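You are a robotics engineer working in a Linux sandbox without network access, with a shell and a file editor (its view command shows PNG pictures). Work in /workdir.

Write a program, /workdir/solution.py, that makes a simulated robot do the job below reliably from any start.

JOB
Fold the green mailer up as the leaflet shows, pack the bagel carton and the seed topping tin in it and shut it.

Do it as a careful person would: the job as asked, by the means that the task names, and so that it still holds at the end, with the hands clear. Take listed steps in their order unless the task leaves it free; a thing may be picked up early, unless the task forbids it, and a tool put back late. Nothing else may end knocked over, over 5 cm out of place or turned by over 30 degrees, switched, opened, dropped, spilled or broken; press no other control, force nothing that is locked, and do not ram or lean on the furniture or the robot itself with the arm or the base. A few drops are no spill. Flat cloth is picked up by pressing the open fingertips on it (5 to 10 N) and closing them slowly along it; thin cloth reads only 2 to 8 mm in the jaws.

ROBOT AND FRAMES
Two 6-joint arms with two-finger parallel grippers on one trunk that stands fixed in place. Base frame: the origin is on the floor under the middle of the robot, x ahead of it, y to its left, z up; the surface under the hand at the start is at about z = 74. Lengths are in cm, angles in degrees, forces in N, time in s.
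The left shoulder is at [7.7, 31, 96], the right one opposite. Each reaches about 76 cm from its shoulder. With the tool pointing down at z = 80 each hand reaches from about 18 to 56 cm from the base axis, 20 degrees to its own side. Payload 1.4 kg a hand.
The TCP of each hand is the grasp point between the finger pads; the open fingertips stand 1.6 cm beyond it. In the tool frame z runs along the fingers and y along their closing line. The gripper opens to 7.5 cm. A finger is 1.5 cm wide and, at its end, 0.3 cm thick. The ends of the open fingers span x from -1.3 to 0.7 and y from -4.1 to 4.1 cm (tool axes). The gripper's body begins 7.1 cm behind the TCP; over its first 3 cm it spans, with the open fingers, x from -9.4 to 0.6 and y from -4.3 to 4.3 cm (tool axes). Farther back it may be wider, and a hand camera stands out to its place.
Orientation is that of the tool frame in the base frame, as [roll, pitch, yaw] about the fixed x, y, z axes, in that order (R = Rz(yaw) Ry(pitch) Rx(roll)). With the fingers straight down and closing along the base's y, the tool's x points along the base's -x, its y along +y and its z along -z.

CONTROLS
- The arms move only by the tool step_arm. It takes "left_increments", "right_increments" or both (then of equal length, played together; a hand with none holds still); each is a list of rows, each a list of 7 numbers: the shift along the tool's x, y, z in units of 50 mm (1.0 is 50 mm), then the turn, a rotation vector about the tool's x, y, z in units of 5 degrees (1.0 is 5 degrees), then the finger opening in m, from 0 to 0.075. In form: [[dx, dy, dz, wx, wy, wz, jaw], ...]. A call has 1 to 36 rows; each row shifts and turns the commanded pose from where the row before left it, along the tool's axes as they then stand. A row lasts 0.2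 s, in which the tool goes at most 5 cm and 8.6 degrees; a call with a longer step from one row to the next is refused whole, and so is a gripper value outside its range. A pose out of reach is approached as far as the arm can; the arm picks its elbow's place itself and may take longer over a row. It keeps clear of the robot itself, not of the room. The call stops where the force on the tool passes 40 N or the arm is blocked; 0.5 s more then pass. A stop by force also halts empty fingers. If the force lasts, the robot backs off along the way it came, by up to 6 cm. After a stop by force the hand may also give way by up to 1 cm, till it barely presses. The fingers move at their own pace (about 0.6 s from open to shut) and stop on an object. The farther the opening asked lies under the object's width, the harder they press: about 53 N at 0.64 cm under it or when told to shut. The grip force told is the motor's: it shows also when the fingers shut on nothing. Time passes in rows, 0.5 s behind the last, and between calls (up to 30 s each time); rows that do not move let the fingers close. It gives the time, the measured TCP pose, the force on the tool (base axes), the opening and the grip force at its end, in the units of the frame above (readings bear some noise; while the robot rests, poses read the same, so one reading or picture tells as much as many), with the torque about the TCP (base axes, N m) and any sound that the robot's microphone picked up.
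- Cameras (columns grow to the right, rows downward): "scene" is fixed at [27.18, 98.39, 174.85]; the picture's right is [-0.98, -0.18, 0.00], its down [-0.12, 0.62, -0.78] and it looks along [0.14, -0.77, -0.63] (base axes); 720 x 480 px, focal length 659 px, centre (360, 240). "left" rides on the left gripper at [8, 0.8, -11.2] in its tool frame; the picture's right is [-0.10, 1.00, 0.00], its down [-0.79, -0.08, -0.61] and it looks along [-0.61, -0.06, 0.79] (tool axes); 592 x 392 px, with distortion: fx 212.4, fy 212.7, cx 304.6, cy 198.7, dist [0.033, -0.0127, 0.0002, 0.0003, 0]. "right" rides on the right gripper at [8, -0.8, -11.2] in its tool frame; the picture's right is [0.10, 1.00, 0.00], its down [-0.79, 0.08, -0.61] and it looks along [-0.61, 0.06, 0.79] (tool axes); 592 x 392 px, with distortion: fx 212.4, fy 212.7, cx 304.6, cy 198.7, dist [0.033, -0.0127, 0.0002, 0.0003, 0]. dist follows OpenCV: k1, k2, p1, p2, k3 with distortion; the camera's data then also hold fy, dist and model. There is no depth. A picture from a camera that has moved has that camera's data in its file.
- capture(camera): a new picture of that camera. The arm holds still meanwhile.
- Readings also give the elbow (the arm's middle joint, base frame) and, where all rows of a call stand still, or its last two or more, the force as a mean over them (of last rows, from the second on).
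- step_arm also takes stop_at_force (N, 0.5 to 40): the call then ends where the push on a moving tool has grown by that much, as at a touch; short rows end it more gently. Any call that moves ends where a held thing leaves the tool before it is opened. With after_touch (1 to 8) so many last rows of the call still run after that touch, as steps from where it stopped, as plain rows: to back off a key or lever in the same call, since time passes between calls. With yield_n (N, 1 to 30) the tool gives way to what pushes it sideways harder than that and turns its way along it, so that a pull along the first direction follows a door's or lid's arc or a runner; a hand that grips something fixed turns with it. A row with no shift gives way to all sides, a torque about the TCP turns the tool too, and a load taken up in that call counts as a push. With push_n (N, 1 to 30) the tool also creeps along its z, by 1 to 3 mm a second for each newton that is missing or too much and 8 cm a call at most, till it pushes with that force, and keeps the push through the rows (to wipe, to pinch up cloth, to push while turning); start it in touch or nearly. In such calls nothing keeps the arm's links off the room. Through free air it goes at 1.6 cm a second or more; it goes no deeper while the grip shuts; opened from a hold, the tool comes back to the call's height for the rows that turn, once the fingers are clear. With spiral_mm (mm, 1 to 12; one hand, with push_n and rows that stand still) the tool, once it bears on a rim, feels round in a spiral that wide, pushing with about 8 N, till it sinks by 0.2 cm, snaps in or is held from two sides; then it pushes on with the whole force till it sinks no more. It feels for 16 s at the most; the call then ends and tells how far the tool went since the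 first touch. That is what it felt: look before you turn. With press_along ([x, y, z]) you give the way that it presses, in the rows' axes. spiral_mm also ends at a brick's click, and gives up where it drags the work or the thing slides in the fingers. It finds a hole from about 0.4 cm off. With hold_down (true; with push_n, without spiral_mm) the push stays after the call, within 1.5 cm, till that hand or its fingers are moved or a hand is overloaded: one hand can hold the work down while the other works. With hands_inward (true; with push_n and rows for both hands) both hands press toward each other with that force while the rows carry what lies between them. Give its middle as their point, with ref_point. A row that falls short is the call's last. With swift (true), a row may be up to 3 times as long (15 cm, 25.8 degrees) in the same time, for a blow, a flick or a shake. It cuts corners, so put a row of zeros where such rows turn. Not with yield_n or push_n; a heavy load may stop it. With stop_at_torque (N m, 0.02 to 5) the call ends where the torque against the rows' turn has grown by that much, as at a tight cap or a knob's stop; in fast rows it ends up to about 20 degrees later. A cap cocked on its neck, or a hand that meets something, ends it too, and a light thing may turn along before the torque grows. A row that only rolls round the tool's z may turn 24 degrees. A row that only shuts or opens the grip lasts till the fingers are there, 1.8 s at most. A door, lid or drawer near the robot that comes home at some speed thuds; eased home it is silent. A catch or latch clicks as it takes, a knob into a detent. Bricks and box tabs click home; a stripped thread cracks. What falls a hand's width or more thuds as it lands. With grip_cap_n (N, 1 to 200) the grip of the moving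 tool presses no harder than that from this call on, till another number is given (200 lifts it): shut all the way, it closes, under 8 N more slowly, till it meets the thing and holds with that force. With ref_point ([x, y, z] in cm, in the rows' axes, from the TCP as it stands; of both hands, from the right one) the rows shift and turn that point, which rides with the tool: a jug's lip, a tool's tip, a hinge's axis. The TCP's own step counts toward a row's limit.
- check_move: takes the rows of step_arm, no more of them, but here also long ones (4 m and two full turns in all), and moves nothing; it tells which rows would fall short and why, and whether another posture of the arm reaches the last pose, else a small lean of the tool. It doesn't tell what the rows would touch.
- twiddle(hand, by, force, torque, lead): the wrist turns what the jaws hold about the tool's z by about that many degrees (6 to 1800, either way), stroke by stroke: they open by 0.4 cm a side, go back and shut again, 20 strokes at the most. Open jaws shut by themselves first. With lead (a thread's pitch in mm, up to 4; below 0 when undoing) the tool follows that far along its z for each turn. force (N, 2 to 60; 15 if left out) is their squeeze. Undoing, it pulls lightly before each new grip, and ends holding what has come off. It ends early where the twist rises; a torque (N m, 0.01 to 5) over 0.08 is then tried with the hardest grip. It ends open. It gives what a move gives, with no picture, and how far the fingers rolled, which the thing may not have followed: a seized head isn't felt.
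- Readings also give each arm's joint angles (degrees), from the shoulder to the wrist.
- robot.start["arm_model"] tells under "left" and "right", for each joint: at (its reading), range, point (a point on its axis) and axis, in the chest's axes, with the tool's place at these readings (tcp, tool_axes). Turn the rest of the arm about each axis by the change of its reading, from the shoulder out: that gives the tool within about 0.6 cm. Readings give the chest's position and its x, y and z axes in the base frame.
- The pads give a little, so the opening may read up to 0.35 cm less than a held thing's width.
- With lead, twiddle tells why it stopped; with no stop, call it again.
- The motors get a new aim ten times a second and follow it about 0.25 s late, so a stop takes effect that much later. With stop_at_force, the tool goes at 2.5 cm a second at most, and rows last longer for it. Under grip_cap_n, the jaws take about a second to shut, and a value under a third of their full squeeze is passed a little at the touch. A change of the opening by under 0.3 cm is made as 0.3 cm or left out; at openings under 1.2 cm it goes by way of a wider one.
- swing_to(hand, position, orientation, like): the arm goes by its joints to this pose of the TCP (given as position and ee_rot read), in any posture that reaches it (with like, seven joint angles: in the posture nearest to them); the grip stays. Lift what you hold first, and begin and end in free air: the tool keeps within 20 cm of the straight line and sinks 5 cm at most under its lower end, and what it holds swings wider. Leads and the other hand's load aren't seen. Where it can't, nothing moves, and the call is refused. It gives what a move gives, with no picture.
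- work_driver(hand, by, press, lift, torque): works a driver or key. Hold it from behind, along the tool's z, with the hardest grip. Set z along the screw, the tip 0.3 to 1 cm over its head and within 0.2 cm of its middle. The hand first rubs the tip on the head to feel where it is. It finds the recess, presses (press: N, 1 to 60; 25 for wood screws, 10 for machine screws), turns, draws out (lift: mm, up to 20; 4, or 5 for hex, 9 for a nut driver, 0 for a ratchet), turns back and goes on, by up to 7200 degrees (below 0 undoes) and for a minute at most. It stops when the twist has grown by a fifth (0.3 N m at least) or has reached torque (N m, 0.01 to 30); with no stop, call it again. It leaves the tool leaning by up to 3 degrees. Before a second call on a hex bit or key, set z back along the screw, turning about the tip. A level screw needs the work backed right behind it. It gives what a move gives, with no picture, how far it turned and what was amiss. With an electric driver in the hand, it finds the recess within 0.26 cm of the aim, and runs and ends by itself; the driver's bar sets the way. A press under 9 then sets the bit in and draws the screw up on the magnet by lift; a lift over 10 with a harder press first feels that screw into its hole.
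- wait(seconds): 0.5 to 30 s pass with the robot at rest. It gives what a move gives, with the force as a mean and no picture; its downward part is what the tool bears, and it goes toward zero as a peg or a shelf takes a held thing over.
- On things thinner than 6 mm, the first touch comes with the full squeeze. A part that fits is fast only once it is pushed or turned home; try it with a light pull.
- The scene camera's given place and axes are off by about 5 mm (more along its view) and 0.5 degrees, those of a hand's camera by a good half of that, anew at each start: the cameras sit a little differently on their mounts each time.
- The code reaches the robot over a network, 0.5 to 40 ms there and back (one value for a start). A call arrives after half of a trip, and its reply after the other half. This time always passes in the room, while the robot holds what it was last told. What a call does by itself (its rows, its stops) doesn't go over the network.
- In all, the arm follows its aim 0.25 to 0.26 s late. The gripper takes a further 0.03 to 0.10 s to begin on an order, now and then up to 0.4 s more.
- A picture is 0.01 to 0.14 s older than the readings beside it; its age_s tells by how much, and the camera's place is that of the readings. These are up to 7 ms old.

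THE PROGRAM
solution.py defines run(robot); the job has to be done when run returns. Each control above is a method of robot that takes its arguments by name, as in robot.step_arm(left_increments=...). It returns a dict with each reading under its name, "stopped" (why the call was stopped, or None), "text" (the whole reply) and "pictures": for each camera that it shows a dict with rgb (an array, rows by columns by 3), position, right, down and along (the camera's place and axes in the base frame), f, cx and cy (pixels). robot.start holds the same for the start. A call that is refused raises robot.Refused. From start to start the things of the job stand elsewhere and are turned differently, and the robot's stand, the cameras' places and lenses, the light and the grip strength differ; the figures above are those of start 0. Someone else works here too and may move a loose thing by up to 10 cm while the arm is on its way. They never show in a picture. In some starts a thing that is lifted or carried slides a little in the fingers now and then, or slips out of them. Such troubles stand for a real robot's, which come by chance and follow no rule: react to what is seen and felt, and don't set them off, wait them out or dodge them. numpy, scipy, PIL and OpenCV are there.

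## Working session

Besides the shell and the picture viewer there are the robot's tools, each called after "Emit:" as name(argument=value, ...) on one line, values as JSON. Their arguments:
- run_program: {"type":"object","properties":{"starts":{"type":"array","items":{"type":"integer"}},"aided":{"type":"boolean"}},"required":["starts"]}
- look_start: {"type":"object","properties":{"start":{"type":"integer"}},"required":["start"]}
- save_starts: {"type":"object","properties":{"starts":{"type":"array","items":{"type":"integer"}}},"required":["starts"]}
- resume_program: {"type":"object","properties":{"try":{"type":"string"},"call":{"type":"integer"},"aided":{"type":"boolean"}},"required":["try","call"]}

Start 0 reads:
time_s: 0.0
left_position: [26.9, 45.6, 97.7]
left_ee_rot: [179.6, -0.4, -179.6]
left_force: [0.3, -0.3, 0.1]
left_ft_torque: [0.01, 0.01, 0.02]
left_grip_width: 7.5
left_grip_force: 0.1
left_joint angles: [-31.4, 5.6, 0.0, 99.4, 75.1, 90.6, -31.0]
left_elbow: [9.9, 32.4, 122.3]
right_position: [30.18, -14.13, 100.28]
right_ee_rot: [178.9, 0.4, -179.8]
right_force: [-0.1, -0.7, 0.1]
right_ft_torque: [0.01, 0.02, 0.0]
right_grip_width: 7.5
right_grip_force: 0.1
right_joint angles: [28.7, 11.4, 0.0, 86.8, 81.0, 89.3, 28.5]
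right_elbow: [12.42, -26.5, 121.89]
chest position: [0.01, 0.0, 96.0]
chest axes: [[1.0, 0.0004, 0.0], [-0.0004, 1.0, 0.0], [0.0, 0.0, 1.0]]
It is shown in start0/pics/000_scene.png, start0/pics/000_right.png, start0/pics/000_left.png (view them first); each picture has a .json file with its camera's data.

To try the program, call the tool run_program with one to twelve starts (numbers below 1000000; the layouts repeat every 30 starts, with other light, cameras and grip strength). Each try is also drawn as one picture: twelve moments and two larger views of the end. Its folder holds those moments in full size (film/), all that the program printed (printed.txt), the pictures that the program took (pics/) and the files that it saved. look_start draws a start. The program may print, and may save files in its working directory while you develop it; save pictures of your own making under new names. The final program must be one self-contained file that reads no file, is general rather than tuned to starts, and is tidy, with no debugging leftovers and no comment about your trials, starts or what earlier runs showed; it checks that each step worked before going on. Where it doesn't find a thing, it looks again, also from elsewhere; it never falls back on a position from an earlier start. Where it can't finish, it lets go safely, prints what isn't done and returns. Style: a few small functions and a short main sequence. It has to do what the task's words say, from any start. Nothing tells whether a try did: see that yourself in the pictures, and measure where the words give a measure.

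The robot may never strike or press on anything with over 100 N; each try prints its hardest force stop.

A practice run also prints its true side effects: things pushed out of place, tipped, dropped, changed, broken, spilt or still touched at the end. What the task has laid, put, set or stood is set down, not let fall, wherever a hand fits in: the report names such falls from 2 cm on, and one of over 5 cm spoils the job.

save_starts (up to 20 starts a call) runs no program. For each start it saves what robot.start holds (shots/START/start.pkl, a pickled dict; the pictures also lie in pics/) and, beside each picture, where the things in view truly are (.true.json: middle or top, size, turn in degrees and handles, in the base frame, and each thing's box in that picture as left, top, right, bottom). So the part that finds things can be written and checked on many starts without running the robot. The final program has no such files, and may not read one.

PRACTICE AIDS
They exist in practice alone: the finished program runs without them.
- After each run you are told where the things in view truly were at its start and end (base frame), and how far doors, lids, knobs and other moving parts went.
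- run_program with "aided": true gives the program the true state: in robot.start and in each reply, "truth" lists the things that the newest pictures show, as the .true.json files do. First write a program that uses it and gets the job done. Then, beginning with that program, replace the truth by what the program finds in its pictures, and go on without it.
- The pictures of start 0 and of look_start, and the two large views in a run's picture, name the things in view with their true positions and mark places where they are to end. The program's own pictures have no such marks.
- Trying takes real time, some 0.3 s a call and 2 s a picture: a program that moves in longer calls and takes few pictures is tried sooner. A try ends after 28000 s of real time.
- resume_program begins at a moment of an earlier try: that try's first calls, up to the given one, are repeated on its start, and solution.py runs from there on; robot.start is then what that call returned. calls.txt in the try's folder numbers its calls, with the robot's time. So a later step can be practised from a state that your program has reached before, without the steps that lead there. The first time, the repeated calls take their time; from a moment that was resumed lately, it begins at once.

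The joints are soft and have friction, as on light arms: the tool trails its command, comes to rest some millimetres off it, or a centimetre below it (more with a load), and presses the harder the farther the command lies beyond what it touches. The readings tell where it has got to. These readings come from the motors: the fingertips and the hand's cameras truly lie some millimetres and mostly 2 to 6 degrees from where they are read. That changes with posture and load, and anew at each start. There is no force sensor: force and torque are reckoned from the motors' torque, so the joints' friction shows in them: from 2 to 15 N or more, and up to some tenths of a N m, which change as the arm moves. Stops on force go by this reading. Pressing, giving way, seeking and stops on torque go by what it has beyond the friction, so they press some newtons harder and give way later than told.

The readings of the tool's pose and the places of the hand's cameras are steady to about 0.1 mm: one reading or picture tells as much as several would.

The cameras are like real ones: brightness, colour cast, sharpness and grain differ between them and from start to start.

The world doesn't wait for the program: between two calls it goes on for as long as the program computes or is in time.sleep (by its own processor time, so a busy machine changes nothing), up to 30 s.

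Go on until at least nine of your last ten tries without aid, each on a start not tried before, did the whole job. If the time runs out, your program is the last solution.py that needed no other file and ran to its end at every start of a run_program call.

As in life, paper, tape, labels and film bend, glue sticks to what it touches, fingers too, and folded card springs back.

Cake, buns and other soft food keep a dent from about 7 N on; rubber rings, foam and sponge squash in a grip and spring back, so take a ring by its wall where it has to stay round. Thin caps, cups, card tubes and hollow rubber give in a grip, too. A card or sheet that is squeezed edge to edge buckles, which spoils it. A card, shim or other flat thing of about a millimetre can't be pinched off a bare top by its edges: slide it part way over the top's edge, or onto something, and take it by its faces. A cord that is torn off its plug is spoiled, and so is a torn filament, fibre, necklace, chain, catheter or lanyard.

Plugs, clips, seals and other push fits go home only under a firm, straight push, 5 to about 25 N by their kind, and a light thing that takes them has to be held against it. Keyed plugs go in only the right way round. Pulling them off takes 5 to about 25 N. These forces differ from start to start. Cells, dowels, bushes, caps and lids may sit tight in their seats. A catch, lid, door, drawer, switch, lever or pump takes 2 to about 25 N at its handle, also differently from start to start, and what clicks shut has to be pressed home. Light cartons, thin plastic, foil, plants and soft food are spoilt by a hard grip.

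```bash
cd /workdir; ls -laR . | head -50; cat start0/pics/*.json; nproc; free -g; python3 -c "import sys,numpy,scipy,cv2;print(sys.version,numpy.__version__,scipy.__version__,cv2.__version__)"
```

```text
.:
total 16
drwxr-xr-x  4 agent agent 4096 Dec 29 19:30 .
drwxr-xr-x 22 root  root  4096 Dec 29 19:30 ..
drwxr-xr-x  2 agent agent 4096 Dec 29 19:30 pics
drwxr-xr-x  3 agent agent 4096 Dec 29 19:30 start0

./pics:
total 8
drwxr-xr-x 2 agent agent 4096 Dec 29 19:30 .
drwxr-xr-x 4 agent agent 4096 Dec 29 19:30 ..

./start0:
total 12
drwxr-xr-x 3 agent agent 4096 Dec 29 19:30 .
drwxr-xr-x 4 agent agent 4096 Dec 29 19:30 ..
drwxr-xr-x 2 agent agent 4096 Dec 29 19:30 pics

./start0/pics:
total 1084
drwxr-xr-x 2 agent agent   4096 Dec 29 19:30 .
drwxr-xr-x 3 agent agent   4096 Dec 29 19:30 ..
-rw-r--r-- 1 agent agent    272 Jan  1  1970 000_left.json
-rw-r--r-- 1 agent agent 302386 Jan  1  1970 000_left.png
-rw-r--r-- 1 agent agent    272 Jan  1  1970 000_right.json
-rw-r--r-- 1 agent agent 363878 Jan  1  1970 000_right.png
-rw-r--r-- 1 agent agent    196 Jan  1  1970 000_scene.json
-rw-r--r-- 1 agent agent 421275 Jan  1  1970 000_scene.png
{"position": [18.94, 46.19, 108.97], "right": [0.0908, 0.9958, 0.007], "down": [0.7914, -0.0764, 0.6065], "along": [0.6046, -0.0496, -0.795], "f": 212.4, "cx": 304.6, "cy": 198.7, "fy": 212.7, "dist": [0.033, -0.0127, 0.0002, 0.0003, 0], "model": "radial", "age_s": 0.048}{"position": [22.06, -15.15, 111.43], "right": [-0.1009, 0.9947, 0.0181], "down": [0.7822, 0.068, 0.6193], "along": [0.6148, 0.0766, -0.785], "f": 212.4, "cx": 304.6, "cy": 198.7, "fy": 212.7, "dist": [0.033, -0.0127, 0.0002, 0.0003, 0], "model": "radial", "age_s": 0.023}{"position": [27.18, 98.39, 174.85], "right": [-0.9828, -0.1845, 0.0], "down": [-0.1156, 0.616, -0.7792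], "along": [0.1438, -0.7658, -0.6268], "f": 659.4, "cx": 360.0, "cy": 240.0, "age_s": 0.023}2
               total        used        free      shared  buff/cache   available
Mem:               3           0           3           0           0           3
Swap:              0           0           0
3.13.15 (main, Aug  5 2026, 12:25:43) [GCC 15.3.0] 2.3.5 1.16.1 4.12.0
```

View /workdir/start0/pics/000_scene.png

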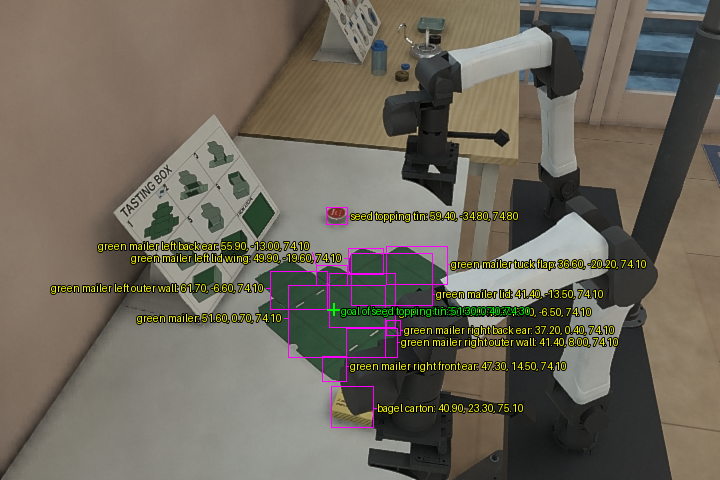

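View /workdir/start0/pics/000_left.png

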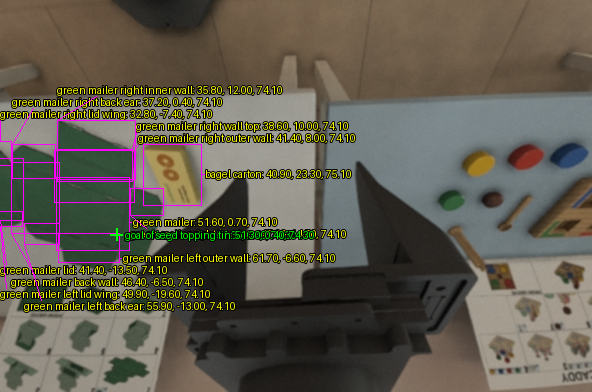

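View /workdir/start0/pics/000_right.png

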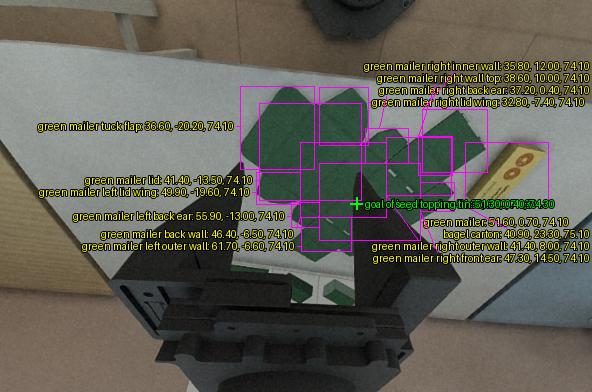

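Emit:
save_starts(starts=[0,1,2,3,4,5,6,7,8,9,10,11,12,13,14,15,16,17,18,19])

```text
shots/0: start.pkl, pics/000_scene.true.json, pics/000_right.true.json, pics/000_left.true.json
shots/1: start.pkl, pics/000_scene.true.json, pics/000_right.true.json, pics/000_left.true.json
shots/2: start.pkl, pics/000_scene.true.json, pics/000_right.true.json, pics/000_left.true.json
shots/3: start.pkl, pics/000_scene.true.json, pics/000_right.true.json, pics/000_left.true.json
shots/4: start.pkl, pics/000_scene.true.json, pics/000_right.true.json, pics/000_left.true.json
shots/5: start.pkl, pics/000_scene.true.json, pics/000_right.true.json, pics/000_left.true.json
shots/6: start.pkl, pics/000_scene.true.json, pics/000_right.true.json, pics/000_left.true.json
shots/7: start.pkl, pics/000_scene.true.json, pics/000_right.true.json, pics/000_left.true.json
shots/8: start.pkl, pics/000_scene.true.json, pics/000_right.true.json, pics/000_left.true.json
shots/9: start.pkl, pics/000_scene.true.json, pics/000_right.true.json, pics/000_left.true.json
shots/10: start.pkl, pics/000_scene.true.json, pics/000_right.true.json, pics/000_left.true.json
shots/11: start.pkl, pics/000_scene.true.json, pics/000_right.true.json, pics/000_left.true.json
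shots/12: start.pkl, pics/000_scene.true.json, pics/000_right.true.json, pics/000_left.true.json
shots/13: start.pkl, pics/000_scene.true.json, pics/000_right.true.json, pics/000_left.true.json
shots/14: start.pkl, pics/000_scene.true.json, pics/000_right.true.json, pics/000_left.true.json
shots/15: start.pkl, pics/000_scene.true.json, pics/000_right.true.json, pics/000_left.true.json
shots/16: start.pkl, pics/000_scene.true.json, pics/000_right.true.json, pics/000_left.true.json
shots/17: start.pkl, pics/000_scene.true.json, pics/000_right.true.json, pics/000_left.true.json
shots/18: start.pkl, pics/000_scene.true.json, pics/000_right.true.json, pics/000_left.true.json
shots/19: start.pkl, pics/000_scene.true.json, pics/000_right.true.json, pics/000_left.true.json
```

```bash
cd /workdir; ls shots/0 shots/0/pics; cat shots/0/pics/000_scene.true.json; echo; python3 -c "
import pickle
s=pickle.load(open('shots/0/start.pkl','rb'))
for k,v in s.items():
    if k!='pictures': print(k,':',v)
for k,v in s['pictures'].items():
    print(k,{a:(b if a!='rgb' else b.shape) for a,b in v.items()})
"
```

```text
shots/0:
pics
start.pkl

shots/0/pics:
000_left.json
000_left.png
000_left.true.json
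000_right.json
000_right.png
000_right.true.json
000_scene.json
000_scene.png
000_scene.true.json
{"time_s": 0.0, "things": [{"name": "green mailer", "centre": [51.6, 0.7, 74.1], "size": [18.6, 11.3, 0.3], "yaw": 144.0, "tilt": 0, "foot_top_z": [74.0, 74.3], "box": [288, 285, 385, 357]}, {"name": "bagel carton", "centre": [40.9, 23.3, 75.1], "size": [11.8, 5.6, 2.2], "yaw": 174.0, "tilt": 0, "foot_top_z": [74.0, 76.2], "box": [331, 386, 373, 427]}, {"name": "green mailer inside", "top": [51.3, 0.4, 74.3], "size": [14.2, 8.6], "yaw": 144.0}, {"name": "seed topping tin", "centre": [59.4, -34.8, 74.8], "size": [5.4, 5.4, 1.7], "yaw": 91.0, "tilt": 0, "foot_top_z": [74.0, 75.7], "box": [326, 207, 347, 224]}, {"name": "green mailer right lid wing", "centre": [32.8, -7.4, 74.1], "handles": [[30.3, -6.9, 74.1]], "moves": "turns", "axis": [0.58, 0.81, 0.0], "pivot": [34.8, -8.5, 74.1], "now": 0.0, "shut_open": [90.0, 0.0]}, {"name": "green mailer tuck flap", "centre": [36.6, -20.2, 74.1], "handles": [[35.4, -21.8, 74.1]], "moves": "turns", "axis": [-0.81, 0.58, 0.0], "pivot": [38.2, -17.9, 74.1], "now": -0.0, "shut_open": [90.0, 0.0], "box": [386, 246, 447, 284]}, {"name": "green mailer lid", "centre": [41.4, -13.5, 74.1], "moves": "turns", "axis": [-0.81, 0.58, 0.0], "pivot": [44.6, -9.0, 74.1], "now": -0.0, "shut_open": [90.0, 0.0], "box": [351, 253, 432, 305]}, {"name": "green mailer right back ear", "centre": [37.2, 0.4, 74.1], "handles": [[35.8, 1.8, 74.1]], "moves": "turns", "axis": [0.58, 0.81, 0.0], "pivot": [39.1, -1.3, 74.1], "now": 0.0, "shut_open": [90.0, 0.0], "box": [386, 320, 400, 335]}, {"name": "green mailer back wall", "centre": [46.4, -6.5, 74.1], "moves": "turns", "axis": [-0.81, 0.58, 0.0], "pivot": [48.3, -3.9, 74.1], "now": -0.0, "shut_open": [90.0, 0.0],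 "box": [329, 273, 395, 327]}, {"name": "green mailer left lid wing", "centre": [49.9, -19.6, 74.1], "handles": [[51.1, -21.9, 74.1]], "moves": "turns", "axis": [-0.58, -0.81, 0.0], "pivot": [48.2, -18.1, 74.1], "now": 0.0, "shut_open": [90.0, 0.0], "box": [348, 248, 383, 274]}, {"name": "green mailer right outer wall", "centre": [41.4, 8.0, 74.1], "moves": "turns", "axis": [0.58, 0.81, 0.0], "pivot": [44.0, 6.1, 74.1], "now": -0.0, "shut_open": [90.0, 0.0], "box": [346, 328, 397, 357]}, {"name": "green mailer left back ear", "centre": [55.9, -13.0, 74.1], "handles": [[57.7, -13.9, 74.1]], "moves": "turns", "axis": [-0.58, -0.81, 0.0], "pivot": [53.7, -11.7, 74.1], "now": 0.0, "shut_open": [90.0, 0.0], "box": [316, 265, 347, 285]}, {"name": "green mailer right wall top", "centre": [38.6, 10.0, 74.1], "moves": "turns", "axis": [0.58, 0.81, 0.0], "pivot": [38.9, 9.8, 74.1], "now": 0.0, "shut_open": [90.0, 0.0]}, {"name": "green mailer right inner wall", "centre": [35.8, 12.0, 74.1], "handles": [[33.9, 13.4, 74.1]], "moves": "turns", "axis": [0.58, 0.81, 0.0], "pivot": [38.3, 10.2, 74.1], "now": 0.0, "shut_open": [90.0, 0.0]}, {"name": "green mailer left outer wall", "centre": [61.7, -6.6, 74.1], "moves": "turns", "axis": [-0.58, -0.81, 0.0], "pivot": [59.1, -4.7, 74.1], "now": -0.0, "shut_open": [90.0, 0.0], "box": [270, 271, 327, 309]}, {"name": "green mailer right front ear", "centre": [47.3, 14.5, 74.1], "handles": [[45.5, 15.3, 74.1]], "moves": "turns", "axis": [0.58, 0.81, 0.0], "pivot": [49.4, 13.2, 74.1], "now": -0.0, "shut_open": [90.0, 0.0], "box": [322, 356, 346, 381]}]}
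stopped : None
text : time_s: 0.0
left_position: [26.9, 45.6, 97.7]
left_ee_rot: [179.6, -0.4, -179.6]
left_force: [0.3, -0.3, 0.1]
left_ft_torque: [0.01, 0.01, 0.02]
left_grip_width: 7.5
left_grip_force: 0.1
left_joint angles: [-31.4, 5.6, 0.0, 99.4, 75.1, 90.6, -31.0]
left_elbow: [9.9, 32.4, 122.3]
right_position: [30.18, -14.13, 100.28]
right_ee_rot: [178.9, 0.4, -179.8]
right_force: [-0.1, -0.7, 0.1]
right_ft_torque: [0.01, 0.02, 0.0]
right_grip_width: 7.5
right_grip_force: 0.1
right_joint angles: [28.7, 11.4, 0.0, 86.8, 81.0, 89.3, 28.5]
right_elbow: [12.42, -26.5, 121.89]
chest position: [0.01, 0.0, 96.0]
chest axes: [[1.0, 0.0004, 0.0], [-0.0004, 1.0, 0.0], [0.0, 0.0, 1.0]]
time_s : 0.0
left_position : [26.9, 45.6, 97.7]
left_ee_rot : [179.6, -0.4, -179.6]
left_force : [0.3, -0.3, 0.1]
left_ft_torque : [0.01, 0.01, 0.02]
left_grip_width : 7.5
left_grip_force : 0.1
left_joint angles : [-31.4, 5.6, 0.0, 99.4, 75.1, 90.6, -31.0]
left_elbow : [9.9, 32.4, 122.3]
right_position : [30.18, -14.13, 100.28]
right_ee_rot : [178.9, 0.4, -179.8]
right_force : [-0.1, -0.7, 0.1]
right_ft_torque : [0.01, 0.02, 0.0]
right_grip_width : 7.5
right_grip_force : 0.1
right_joint angles : [28.7, 11.4, 0.0, 86.8, 81.0, 89.3, 28.5]
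right_elbow : [12.42, -26.5, 121.89]
chest position : [0.01, 0.0, 96.0]
chest axes : [[1.0, 0.0004, 0.0], [-0.0004, 1.0, 0.0], [0.0, 0.0, 1.0]]
arm_model : {'left': {'at': [-31.36, 5.63, 0.0, 99.43, 75.09, 90.56, -31.01], 'range': [[-148.0, 173.0], [-88.0, 118.0], [0.0, 0.0], [2.0, 175.0], [-88.0, 88.0], [2.0, 178.0], [-118.0, 118.0]], 'point': [[6.0, 30.0, -4.09], [7.71, 31.04, 0.0], [7.71, 31.04, 0.0], [9.92, 32.39, 26.27], [31.45, 45.51, 25.7], [34.81, 47.56, 18.29], [31.41, 45.53, 14.77]], 'axis': [[0.0, 0.0, -1.0], [-0.5205, 0.8539, 0.0], [0.0, 0.0, 0.0], [-0.5205, 0.8539, 0.0], [-0.5205, 0.8539, 0.0], [0.8539, 0.5205, -0.0025], [0.0072, -0.007, 1.0]], 'slides': [False, False, False, False, False, False, False], 'tcp': [26.92, 45.59, 1.7], 'tool_axes': [[-1.0, -0.0061, 0.0072], [-0.0061, 1.0, 0.007], [-0.0072, 0.007, -1.0]]}, 'right': {'at': [28.67, 11.43, 0.0, 86.75, 80.98, 89.26, 28.51], 'range': [[-148.0, 173.0], [-88.0, 118.0], [0.0, 0.0], [2.0, 175.0], [-88.0, 88.0], [2.0, 178.0], [-118.0, 118.0]], 'point': [[6.0, -30.0, -4.09], [7.75, -29.04, 0.0], [7.75, -29.04, 0.0], [12.34, -26.53, 25.88], [34.37, -14.48, 28.33], [37.93, -12.54, 20.99], [34.49, -14.37, 17.4]], 'axis': [[0.0, 0.0, 1.0], [-0.4798, 0.8774, 0.0], [0.0, 0.0, 0.0], [-0.4798, 0.8774, 0.0], [-0.4798, 0.8774, 0.0], [-0.8773, -0.4797, -0.0148], [0.0067, 0.0185, -0.9998]], 'slides': [False, False, False, False, False, False, False], 'tcp': [30.18, -14.14, 4.28], 'tool_axes': [[-1.0, -0.0029, -0.0068], [-0.003, 0.9998, 0.0185], [0.0067, 0.0185, -0.9998]]}}
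scene {'position': array([ 27.18,  98.39, 174.85]), 'right': array([-0.9828, -0.1845,  0.    ]), 'down': array([-0.1156,  0.616 , -0.7792]), 'along': array([ 0.1438, -0.7658, -0.6268]), 'f': 659.4, 'cx': 360.0, 'cy': 240.0, 'age_s': 0.023, 'rgb': (480, 720, 3)}
right {'position': array([ 22.06, -15.15, 111.43]), 'right': array([-0.1009,  0.9947,  0.0181]), 'down': array([0.7822, 0.068 , 0.6193]), 'along': array([ 0.6148,  0.0766, -0.785 ]), 'f': 212.4, 'cx': 304.6, 'cy': 198.7, 'fy': 212.7, 'dist': array([ 0.033 , -0.0127,  0.0002,  0.0003,  0.    ]), 'model': 'radial', 'age_s': 0.023, 'rgb': (392, 592, 3)}
left {'position': array([ 18.94,  46.19, 108.97]), 'right': array([0.0908, 0.9958, 0.007 ]), 'down': array([ 0.7914, -0.0764,  0.6065]), 'along': array([ 0.6046, -0.0496, -0.795 ]), 'f': 212.4, 'cx': 304.6, 'cy': 198.7, 'fy': 212.7, 'dist': array([ 0.033 , -0.0127,  0.0002,  0.0003,  0.    ]), 'model': 'radial', 'age_s': 0.048, 'rgb': (392, 592, 3)}
```

View /workdir/shots/0/pics/000_scene.png

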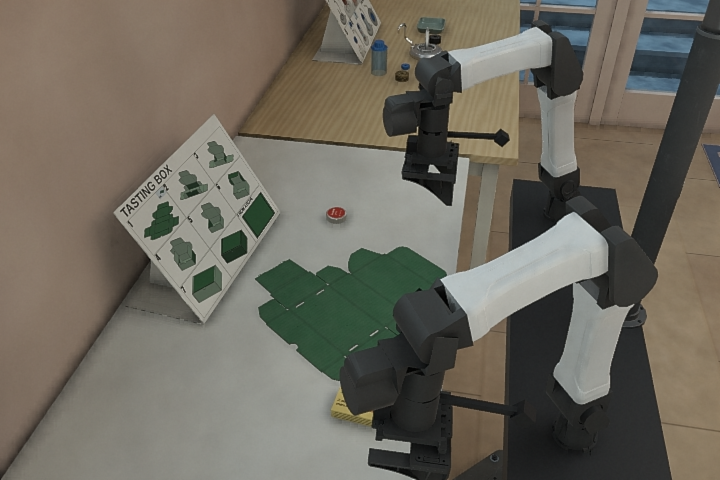

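```bash
cd /workdir; mkdir -p tmp; cat > tools.py <<'EOF'
import numpy as np, cv2, json, glob, pickle
def montage(paths, cols, out, scale=1.0, labels=None, crop=None):
    ims=[]
    for i,p in enumerate(paths):
        im=cv2.imread(p) if isinstance(p,str) else p.copy()
        if crop: im=im[crop[1]:crop[3],crop[0]:crop[2]]
        if scale!=1: im=cv2.resize(im,None,fx=scale,fy=scale,interpolation=cv2.INTER_AREA if scale<1 else cv2.INTER_CUBIC)
        im=np.ascontiguousarray(im)
        if labels: cv2.putText(im,str(labels[i]),(4,16),0,0.55,(0,255,255),2)
        ims.append(im)
    h=max(i.shape[0] for i in ims); w=max(i.shape[1] for i in ims)
    rows=(len(ims)+cols-1)//cols
    M=np.zeros((rows*h,cols*w,3),np.uint8)
    for i,im in enumerate(ims):
        r,c=divmod(i,cols); M[r*h:r*h+im.shape[0],c*w:c*w+im.shape[1]]=im
    cv2.imwrite(out,M)
EOF
python3 -c "
from tools import *
montage([f'shots/{i}/pics/000_scene.png' for i in range(12)],3,'tmp/m.png',0.7,list(range(12)))
for i in range(20):
    T={}
    for c in ['scene','left','right']:
        for t in json.load(open(f'shots/{i}/pics/000_{c}.true.json'))['things']: T[t['name']]=t
    s=pickle.load(open(f'shots/{i}/start.pkl','rb'))
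    print(i,*[ (n[:6],T[n].get('centre',T[n].get('top')),T[n]['size'],T[n]['yaw']) for n in ['green mailer','bagel carton','seed topping tin'] if n in T], s['pictures']['scene']['position'], len(T))
"
```

```text
0 ('green ', [51.6, 0.7, 74.1], [18.6, 11.3, 0.3], 144.0) ('bagel ', [40.9, 23.3, 75.1], [11.8, 5.6, 2.2], 174.0) ('seed t', [59.4, -34.8, 74.8], [5.4, 5.4, 1.7], 91.0) [ 27.18  98.39 174.85] 16
1 ('green ', [37.5, -7.0, 74.1], [18.6, 11.3, 0.3], -91.0) ('bagel ', [49.2, 28.5, 75.1], [11.8, 5.6, 2.2], 33.0) ('seed t', [47.7, -26.5, 74.8], [5.4, 5.4, 1.7], -11.0) [-52.6  224.26 225.46] 11
2 ('green ', [52.1, -19.0, 74.1], [18.6, 11.3, 0.3], 38.0) ('bagel ', [57.1, 22.1, 75.1], [11.8, 5.6, 2.2], -165.0) ('seed t', [56.2, -43.6, 74.8], [5.4, 5.4, 1.7], 158.0) [ 24.94  54.63 164.35] 9
3 ('green ', [43.3, -11.9, 74.1], [18.6, 11.3, 0.3], 45.0) ('bagel ', [56.2, 24.9, 75.1], [11.8, 5.6, 2.2], -47.0) ('seed t', [60.6, -44.1, 74.8], [5.4, 5.4, 1.7], -171.0) [ -32.59 -127.48  188.85] 10
4 ('green ', [43.9, -7.9, 74.1], [18.6, 11.3, 0.3], -110.0) ('bagel ', [47.8, 22.9, 75.1], [11.8, 5.6, 2.2], -54.0) ('seed t', [49.8, -30.1, 74.8], [5.4, 5.4, 1.7], 113.0) [ 39.08 -81.53 151.86] 9
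5 ('green ', [50.5, 4.5, 74.1], [18.6, 11.3, 0.3], 122.0) ('bagel ', [60.8, 37.1, 75.1], [11.8, 5.6, 2.2], 13.0) ('seed t', [67.5, -24.2, 74.8], [5.4, 5.4, 1.7], 177.0) [ 28.1   70.77 141.71] 16
6 ('green ', [37.9, -8.3, 74.1], [18.6, 11.3, 0.3], -36.0) ('bagel ', [53.2, 22.1, 75.1], [11.8, 5.6, 2.2], -36.0) ('seed t', [42.1, -42.3, 74.8], [5.4, 5.4, 1.7], 93.0) [-26.93 167.89 211.66] 7
7 ('green ', [36.9, 3.9, 74.1], [18.6, 11.3, 0.3], -55.0) ('bagel ', [61.9, 33.4, 75.1], [11.8, 5.6, 2.2], 11.0) ('seed t', [31.6, -19.1, 74.8], [5.4, 5.4, 1.7], 173.0) [ 11.74  17.63 213.59] 16
8 ('green ', [36.5, 9.7, 74.1], [18.6, 11.3, 0.3], -114.0) ('bagel ', [38.2, 45.2, 75.1], [11.8, 5.6, 2.2], 148.0) ('seed t', [33.2, -17.8, 74.8], [5.4, 5.4, 1.7], 87.0) [ -16.5  -156.26  212.39] 16
9 ('green ', [47.8, 6.2, 74.1], [18.6, 11.3, 0.3], -146.0) ('bagel ', [52.4, 29.0, 75.1], [11.8, 5.6, 2.2], -24.0) ('seed t', [50.5, -41.3, 74.8], [5.4, 5.4, 1.7], -150.0) [  7.29  95.01 156.3 ] 16
10 ('green ', [43.1, -16.3, 74.1], [18.6, 11.3, 0.3], 62.0) ('bagel ', [42.3, 21.3, 75.1], [11.8, 5.6, 2.2], 73.0) ('seed t', [33.0, -45.8, 74.8], [5.4, 5.4, 1.7], 57.0) [ 22.5   52.27 162.61] 11
11 ('green ', [43.2, -9.9, 74.1], [18.6, 11.3, 0.3], -112.0) ('bagel ', [42.3, 27.2, 75.1], [11.8, 5.6, 2.2], 29.0) ('seed t', [43.8, -39.5, 74.8], [5.4, 5.4, 1.7], -64.0) [ 26.65  43.05 165.64] 16
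12 ('green ', [35.0, -1.2, 74.1], [18.6, 11.3, 0.3], -125.0) ('bagel ', [26.9, 26.4, 75.1], [11.8, 5.6, 2.2], -73.0) ('seed t', [33.9, -42.1, 74.8], [5.4, 5.4, 1.7], 30.0) [  9.04  80.16 182.16] 16
13 ('green ', [41.2, -4.6, 74.1], [18.6, 11.3, 0.3], 15.0) ('bagel ', [46.3, 34.8, 75.1], [11.8, 5.6, 2.2], 45.0) ('seed t', [45.0, -31.2, 74.8], [5.4, 5.4, 1.7], 4.0) [ 42.22 -55.49 167.1 ] 16
14 ('green ', [38.3, -12.7, 74.1], [18.6, 11.3, 0.3], -14.0) ('bagel ', [32.3, 32.1, 75.1], [11.8, 5.6, 2.2], 145.0) ('seed t', [47.5, -41.3, 74.8], [5.4, 5.4, 1.7], 125.0) [ 18.38  70.04 144.19] 16
15 ('green ', [33.4, -6.3, 74.1], [18.6, 11.3, 0.3], -58.0) ('bagel ', [38.2, 25.1, 75.1], [11.8, 5.6, 2.2], 175.0) ('seed t', [35.2, -39.5, 74.8], [5.4, 5.4, 1.7], -95.0) [  6.75  58.86 137.26] 16
16 ('green ', [34.8, -3.0, 74.1], [18.6, 11.3, 0.3], -127.0) ('bagel ', [48.3, 30.5, 75.1], [11.8, 5.6, 2.2], 86.0) ('seed t', [29.8, -44.8, 74.8], [5.4, 5.4, 1.7], 103.0) [ 14.15 -79.44 148.1 ] 16
17 ('green ', [46.4, 2.2, 74.1], [18.6, 11.3, 0.3], -86.0) ('bagel ', [45.0, 44.2, 75.1], [11.8, 5.6, 2.2], 13.0) ('seed t', [38.1, -24.6, 74.8], [5.4, 5.4, 1.7], 55.0) [  8.53  82.31 136.25] 16
18 ('green ', [41.3, -10.3, 74.1], [18.6, 11.3, 0.3], -115.0) ('bagel ', [32.3, 18.2, 75.1], [11.8, 5.6, 2.2], -128.0) ('seed t', [44.2, -33.4, 74.8], [5.4, 5.4, 1.7], -66.0) [  -7.35 -102.41  152.32] 16
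19 ('green ', [47.1, -4.1, 74.1], [18.6, 11.3, 0.3], -139.0) ('bagel ', [39.6, 23.3, 75.1], [11.8, 5.6, 2.2], 93.0) ('seed t', [36.5, -30.5, 74.8], [5.4, 5.4, 1.7], -178.0) [  9.84  61.17 144.81] 16
```

View /workdir/tmp/m.png

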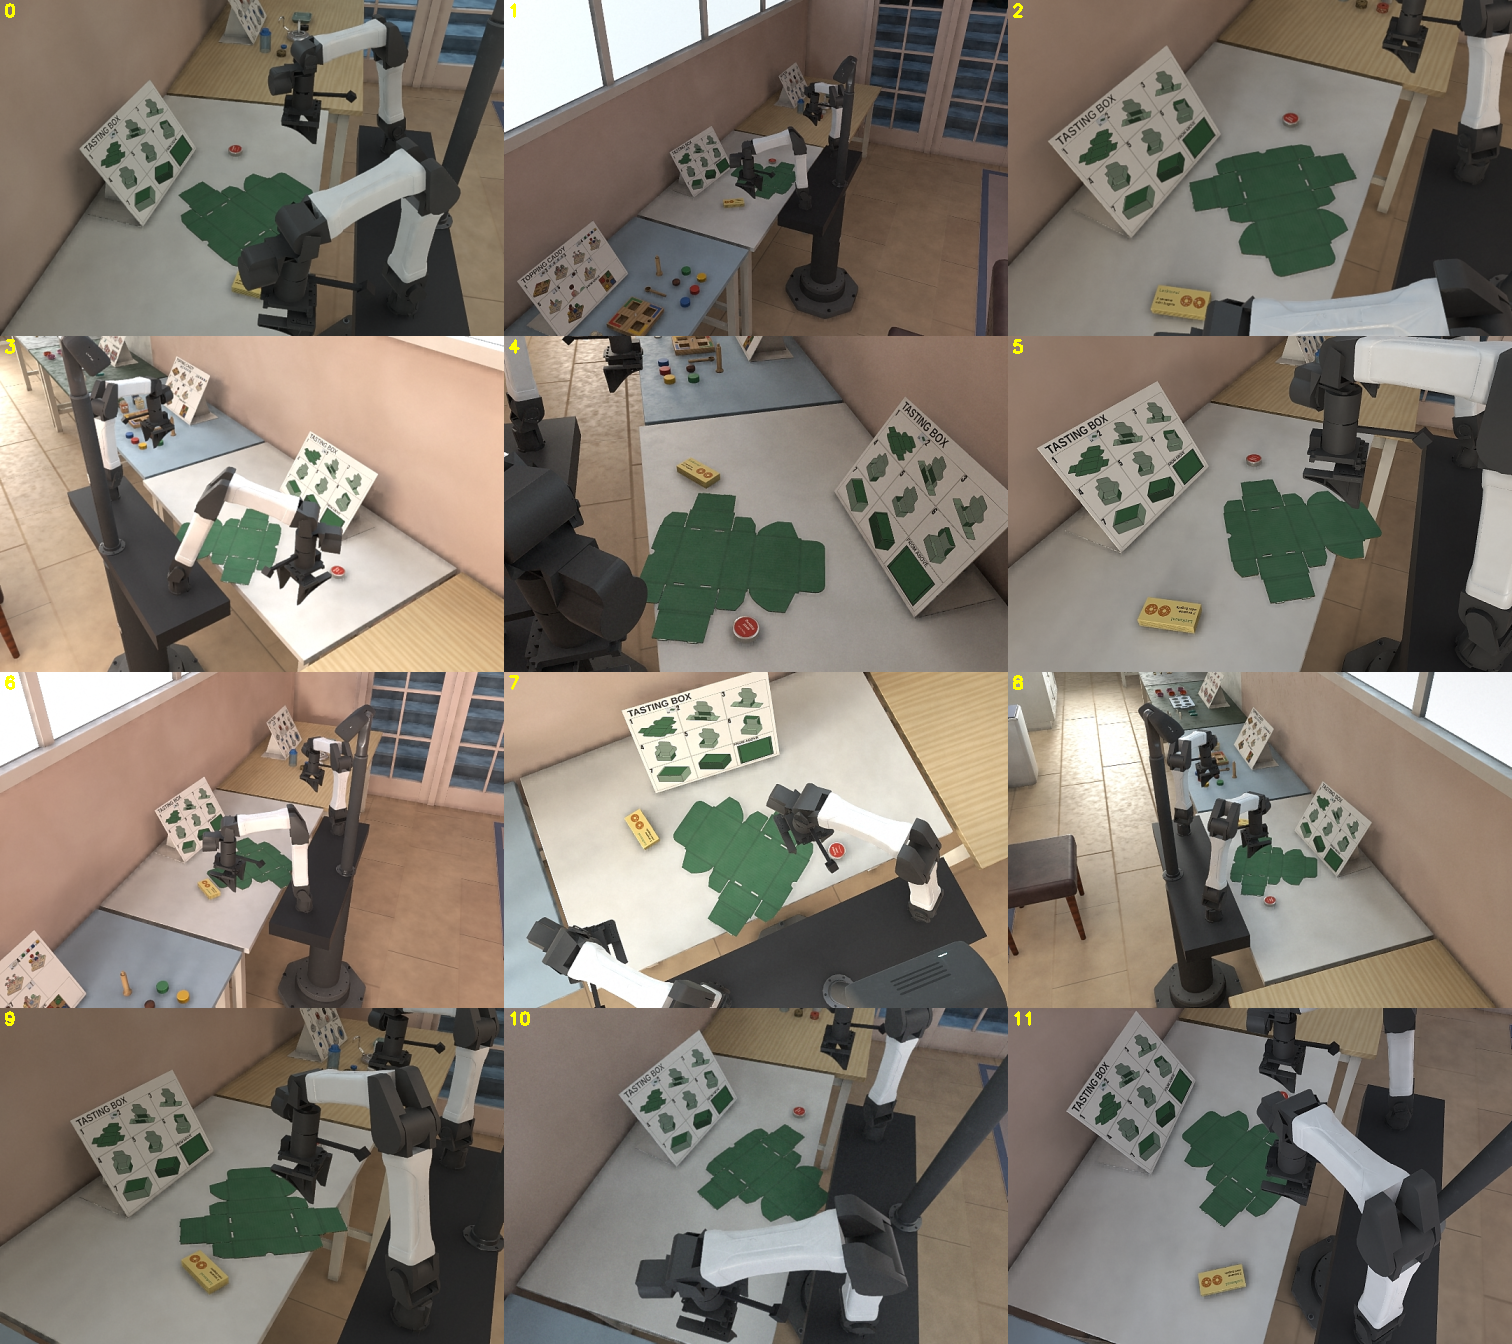

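Emit:
save_starts(starts=[20,21,22,23,24,25,26,27,28,29])

```text
shots/20: start.pkl, pics/000_scene.true.json, pics/000_right.true.json, pics/000_left.true.json
shots/21: start.pkl, pics/000_scene.true.json, pics/000_right.true.json, pics/000_left.true.json
shots/22: start.pkl, pics/000_scene.true.json, pics/000_right.true.json, pics/000_left.true.json
shots/23: start.pkl, pics/000_scene.true.json, pics/000_right.true.json, pics/000_left.true.json
shots/24: start.pkl, pics/000_scene.true.json, pics/000_right.true.json, pics/000_left.true.json
shots/25: start.pkl, pics/000_scene.true.json, pics/000_right.true.json, pics/000_left.true.json
shots/26: start.pkl, pics/000_scene.true.json, pics/000_right.true.json, pics/000_left.true.json
shots/27: start.pkl, pics/000_scene.true.json, pics/000_right.true.json, pics/000_left.true.json
shots/28: start.pkl, pics/000_scene.true.json, pics/000_right.true.json, pics/000_left.true.json
shots/29: start.pkl, pics/000_scene.true.json, pics/000_right.true.json, pics/000_left.true.json
```

```bash
cd /workdir; python3 -c "
from tools import *
montage([f'shots/{i}/pics/000_scene.png' for i in range(12,30)],4,'tmp/m.png',0.6,list(range(12,30)))
for i in range(20,30):
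    T={}
    for c in ['scene','left','right']:
        for t in json.load(open(f'shots/{i}/pics/000_{c}.true.json'))['things']: T[t['name']]=t
    s=pickle.load(open(f'shots/{i}/start.pkl','rb'))
    print(i,*[ (n[:6],T[n].get('centre',T[n].get('top')),T[n]['size'],T[n]['yaw']) for n in ['green mailer','bagel carton','seed topping tin'] if n in T], s['pictures']['scene']['position'], len(T))
im=cv2.imread('shots/5/pics/000_scene.png')[50:330,20:310]
cv2.imwrite('tmp/l.png',cv2.resize(im,None,fx=4,fy=4,interpolation=cv2.INTER_CUBIC))
"
```

```text
20 ('green ', [46.4, -5.0, 74.1], [18.6, 11.3, 0.3], -85.0) ('bagel ', [51.9, 32.2, 75.1], [11.8, 5.6, 2.2], -96.0) ('seed t', [65.1, -36.6, 74.8], [5.4, 5.4, 1.7], -48.0) [ 23.04  51.08 170.05] 8
21 ('green ', [36.9, 1.4, 74.1], [18.6, 11.3, 0.3], -62.0) ('bagel ', [38.1, 30.0, 75.1], [11.8, 5.6, 2.2], -174.0) ('seed t', [36.8, -31.8, 74.8], [5.4, 5.4, 1.7], 65.0) [ 15.6   85.93 176.06] 16
22 ('green ', [34.2, -14.4, 74.1], [18.6, 11.3, 0.3], -106.0) ('bagel ', [27.9, 19.5, 75.1], [11.8, 5.6, 2.2], 107.0) ('seed t', [36.1, -43.4, 74.8], [5.4, 5.4, 1.7], -12.0) [ 13.54 -82.33 141.51] 16
23 ('green ', [42.6, -0.1, 74.1], [18.6, 11.3, 0.3], 167.0) ('bagel ', [49.5, 29.8, 75.1], [11.8, 5.6, 2.2], 142.0) ('seed t', [42.7, -36.3, 74.8], [5.4, 5.4, 1.7], -90.0) [ 11.01 -67.74 139.86] 16
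24 ('green ', [45.4, -0.6, 74.1], [18.6, 11.3, 0.3], -10.0) ('bagel ', [45.8, 37.3, 75.1], [11.8, 5.6, 2.2], 92.0) ('seed t', [55.1, -31.3, 74.8], [5.4, 5.4, 1.7], -107.0) [ 14.82  48.12 165.61] 16
25 ('green ', [44.5, -23.5, 74.1], [18.6, 11.3, 0.3], -14.0) ('bagel ', [33.4, 28.3, 75.1], [11.8, 5.6, 2.2], -153.0) ('seed t', [35.7, -54.3, 74.8], [5.4, 5.4, 1.7], -74.0) [ 12.77  44.96 165.31] 16
26 ('green ', [39.1, -8.3, 74.1], [18.6, 11.3, 0.3], -165.0) ('bagel ', [50.8, 31.2, 75.1], [11.8, 5.6, 2.2], -133.0) ('seed t', [56.4, -40.9, 74.8], [5.4, 5.4, 1.7], 24.0) [-11.85 122.01 185.43] 16
27 ('green ', [47.3, -17.5, 74.1], [18.6, 11.3, 0.3], -44.0) ('bagel ', [49.2, 20.6, 75.1], [11.8, 5.6, 2.2], 158.0) ('seed t', [46.5, -41.7, 74.8], [5.4, 5.4, 1.7], -79.0) [  2.3   41.38 163.68] 6
28 ('green ', [41.9, -17.9, 74.1], [18.6, 11.3, 0.3], 34.0) ('bagel ', [31.2, 18.8, 75.1], [11.8, 5.6, 2.2], -90.0) ('seed t', [28.7, -48.7, 74.8], [5.4, 5.4, 1.7], -67.0) [ 20.6  -90.11 141.15] 16
29 ('green ', [44.3, -3.2, 74.1], [18.6, 11.3, 0.3], -60.0) ('bagel ', [33.9, 27.6, 75.1], [11.8, 5.6, 2.2], -98.0) ('seed t', [49.5, -31.2, 74.8], [5.4, 5.4, 1.7], 107.0) [ 20.33  61.97 154.13] 15
```

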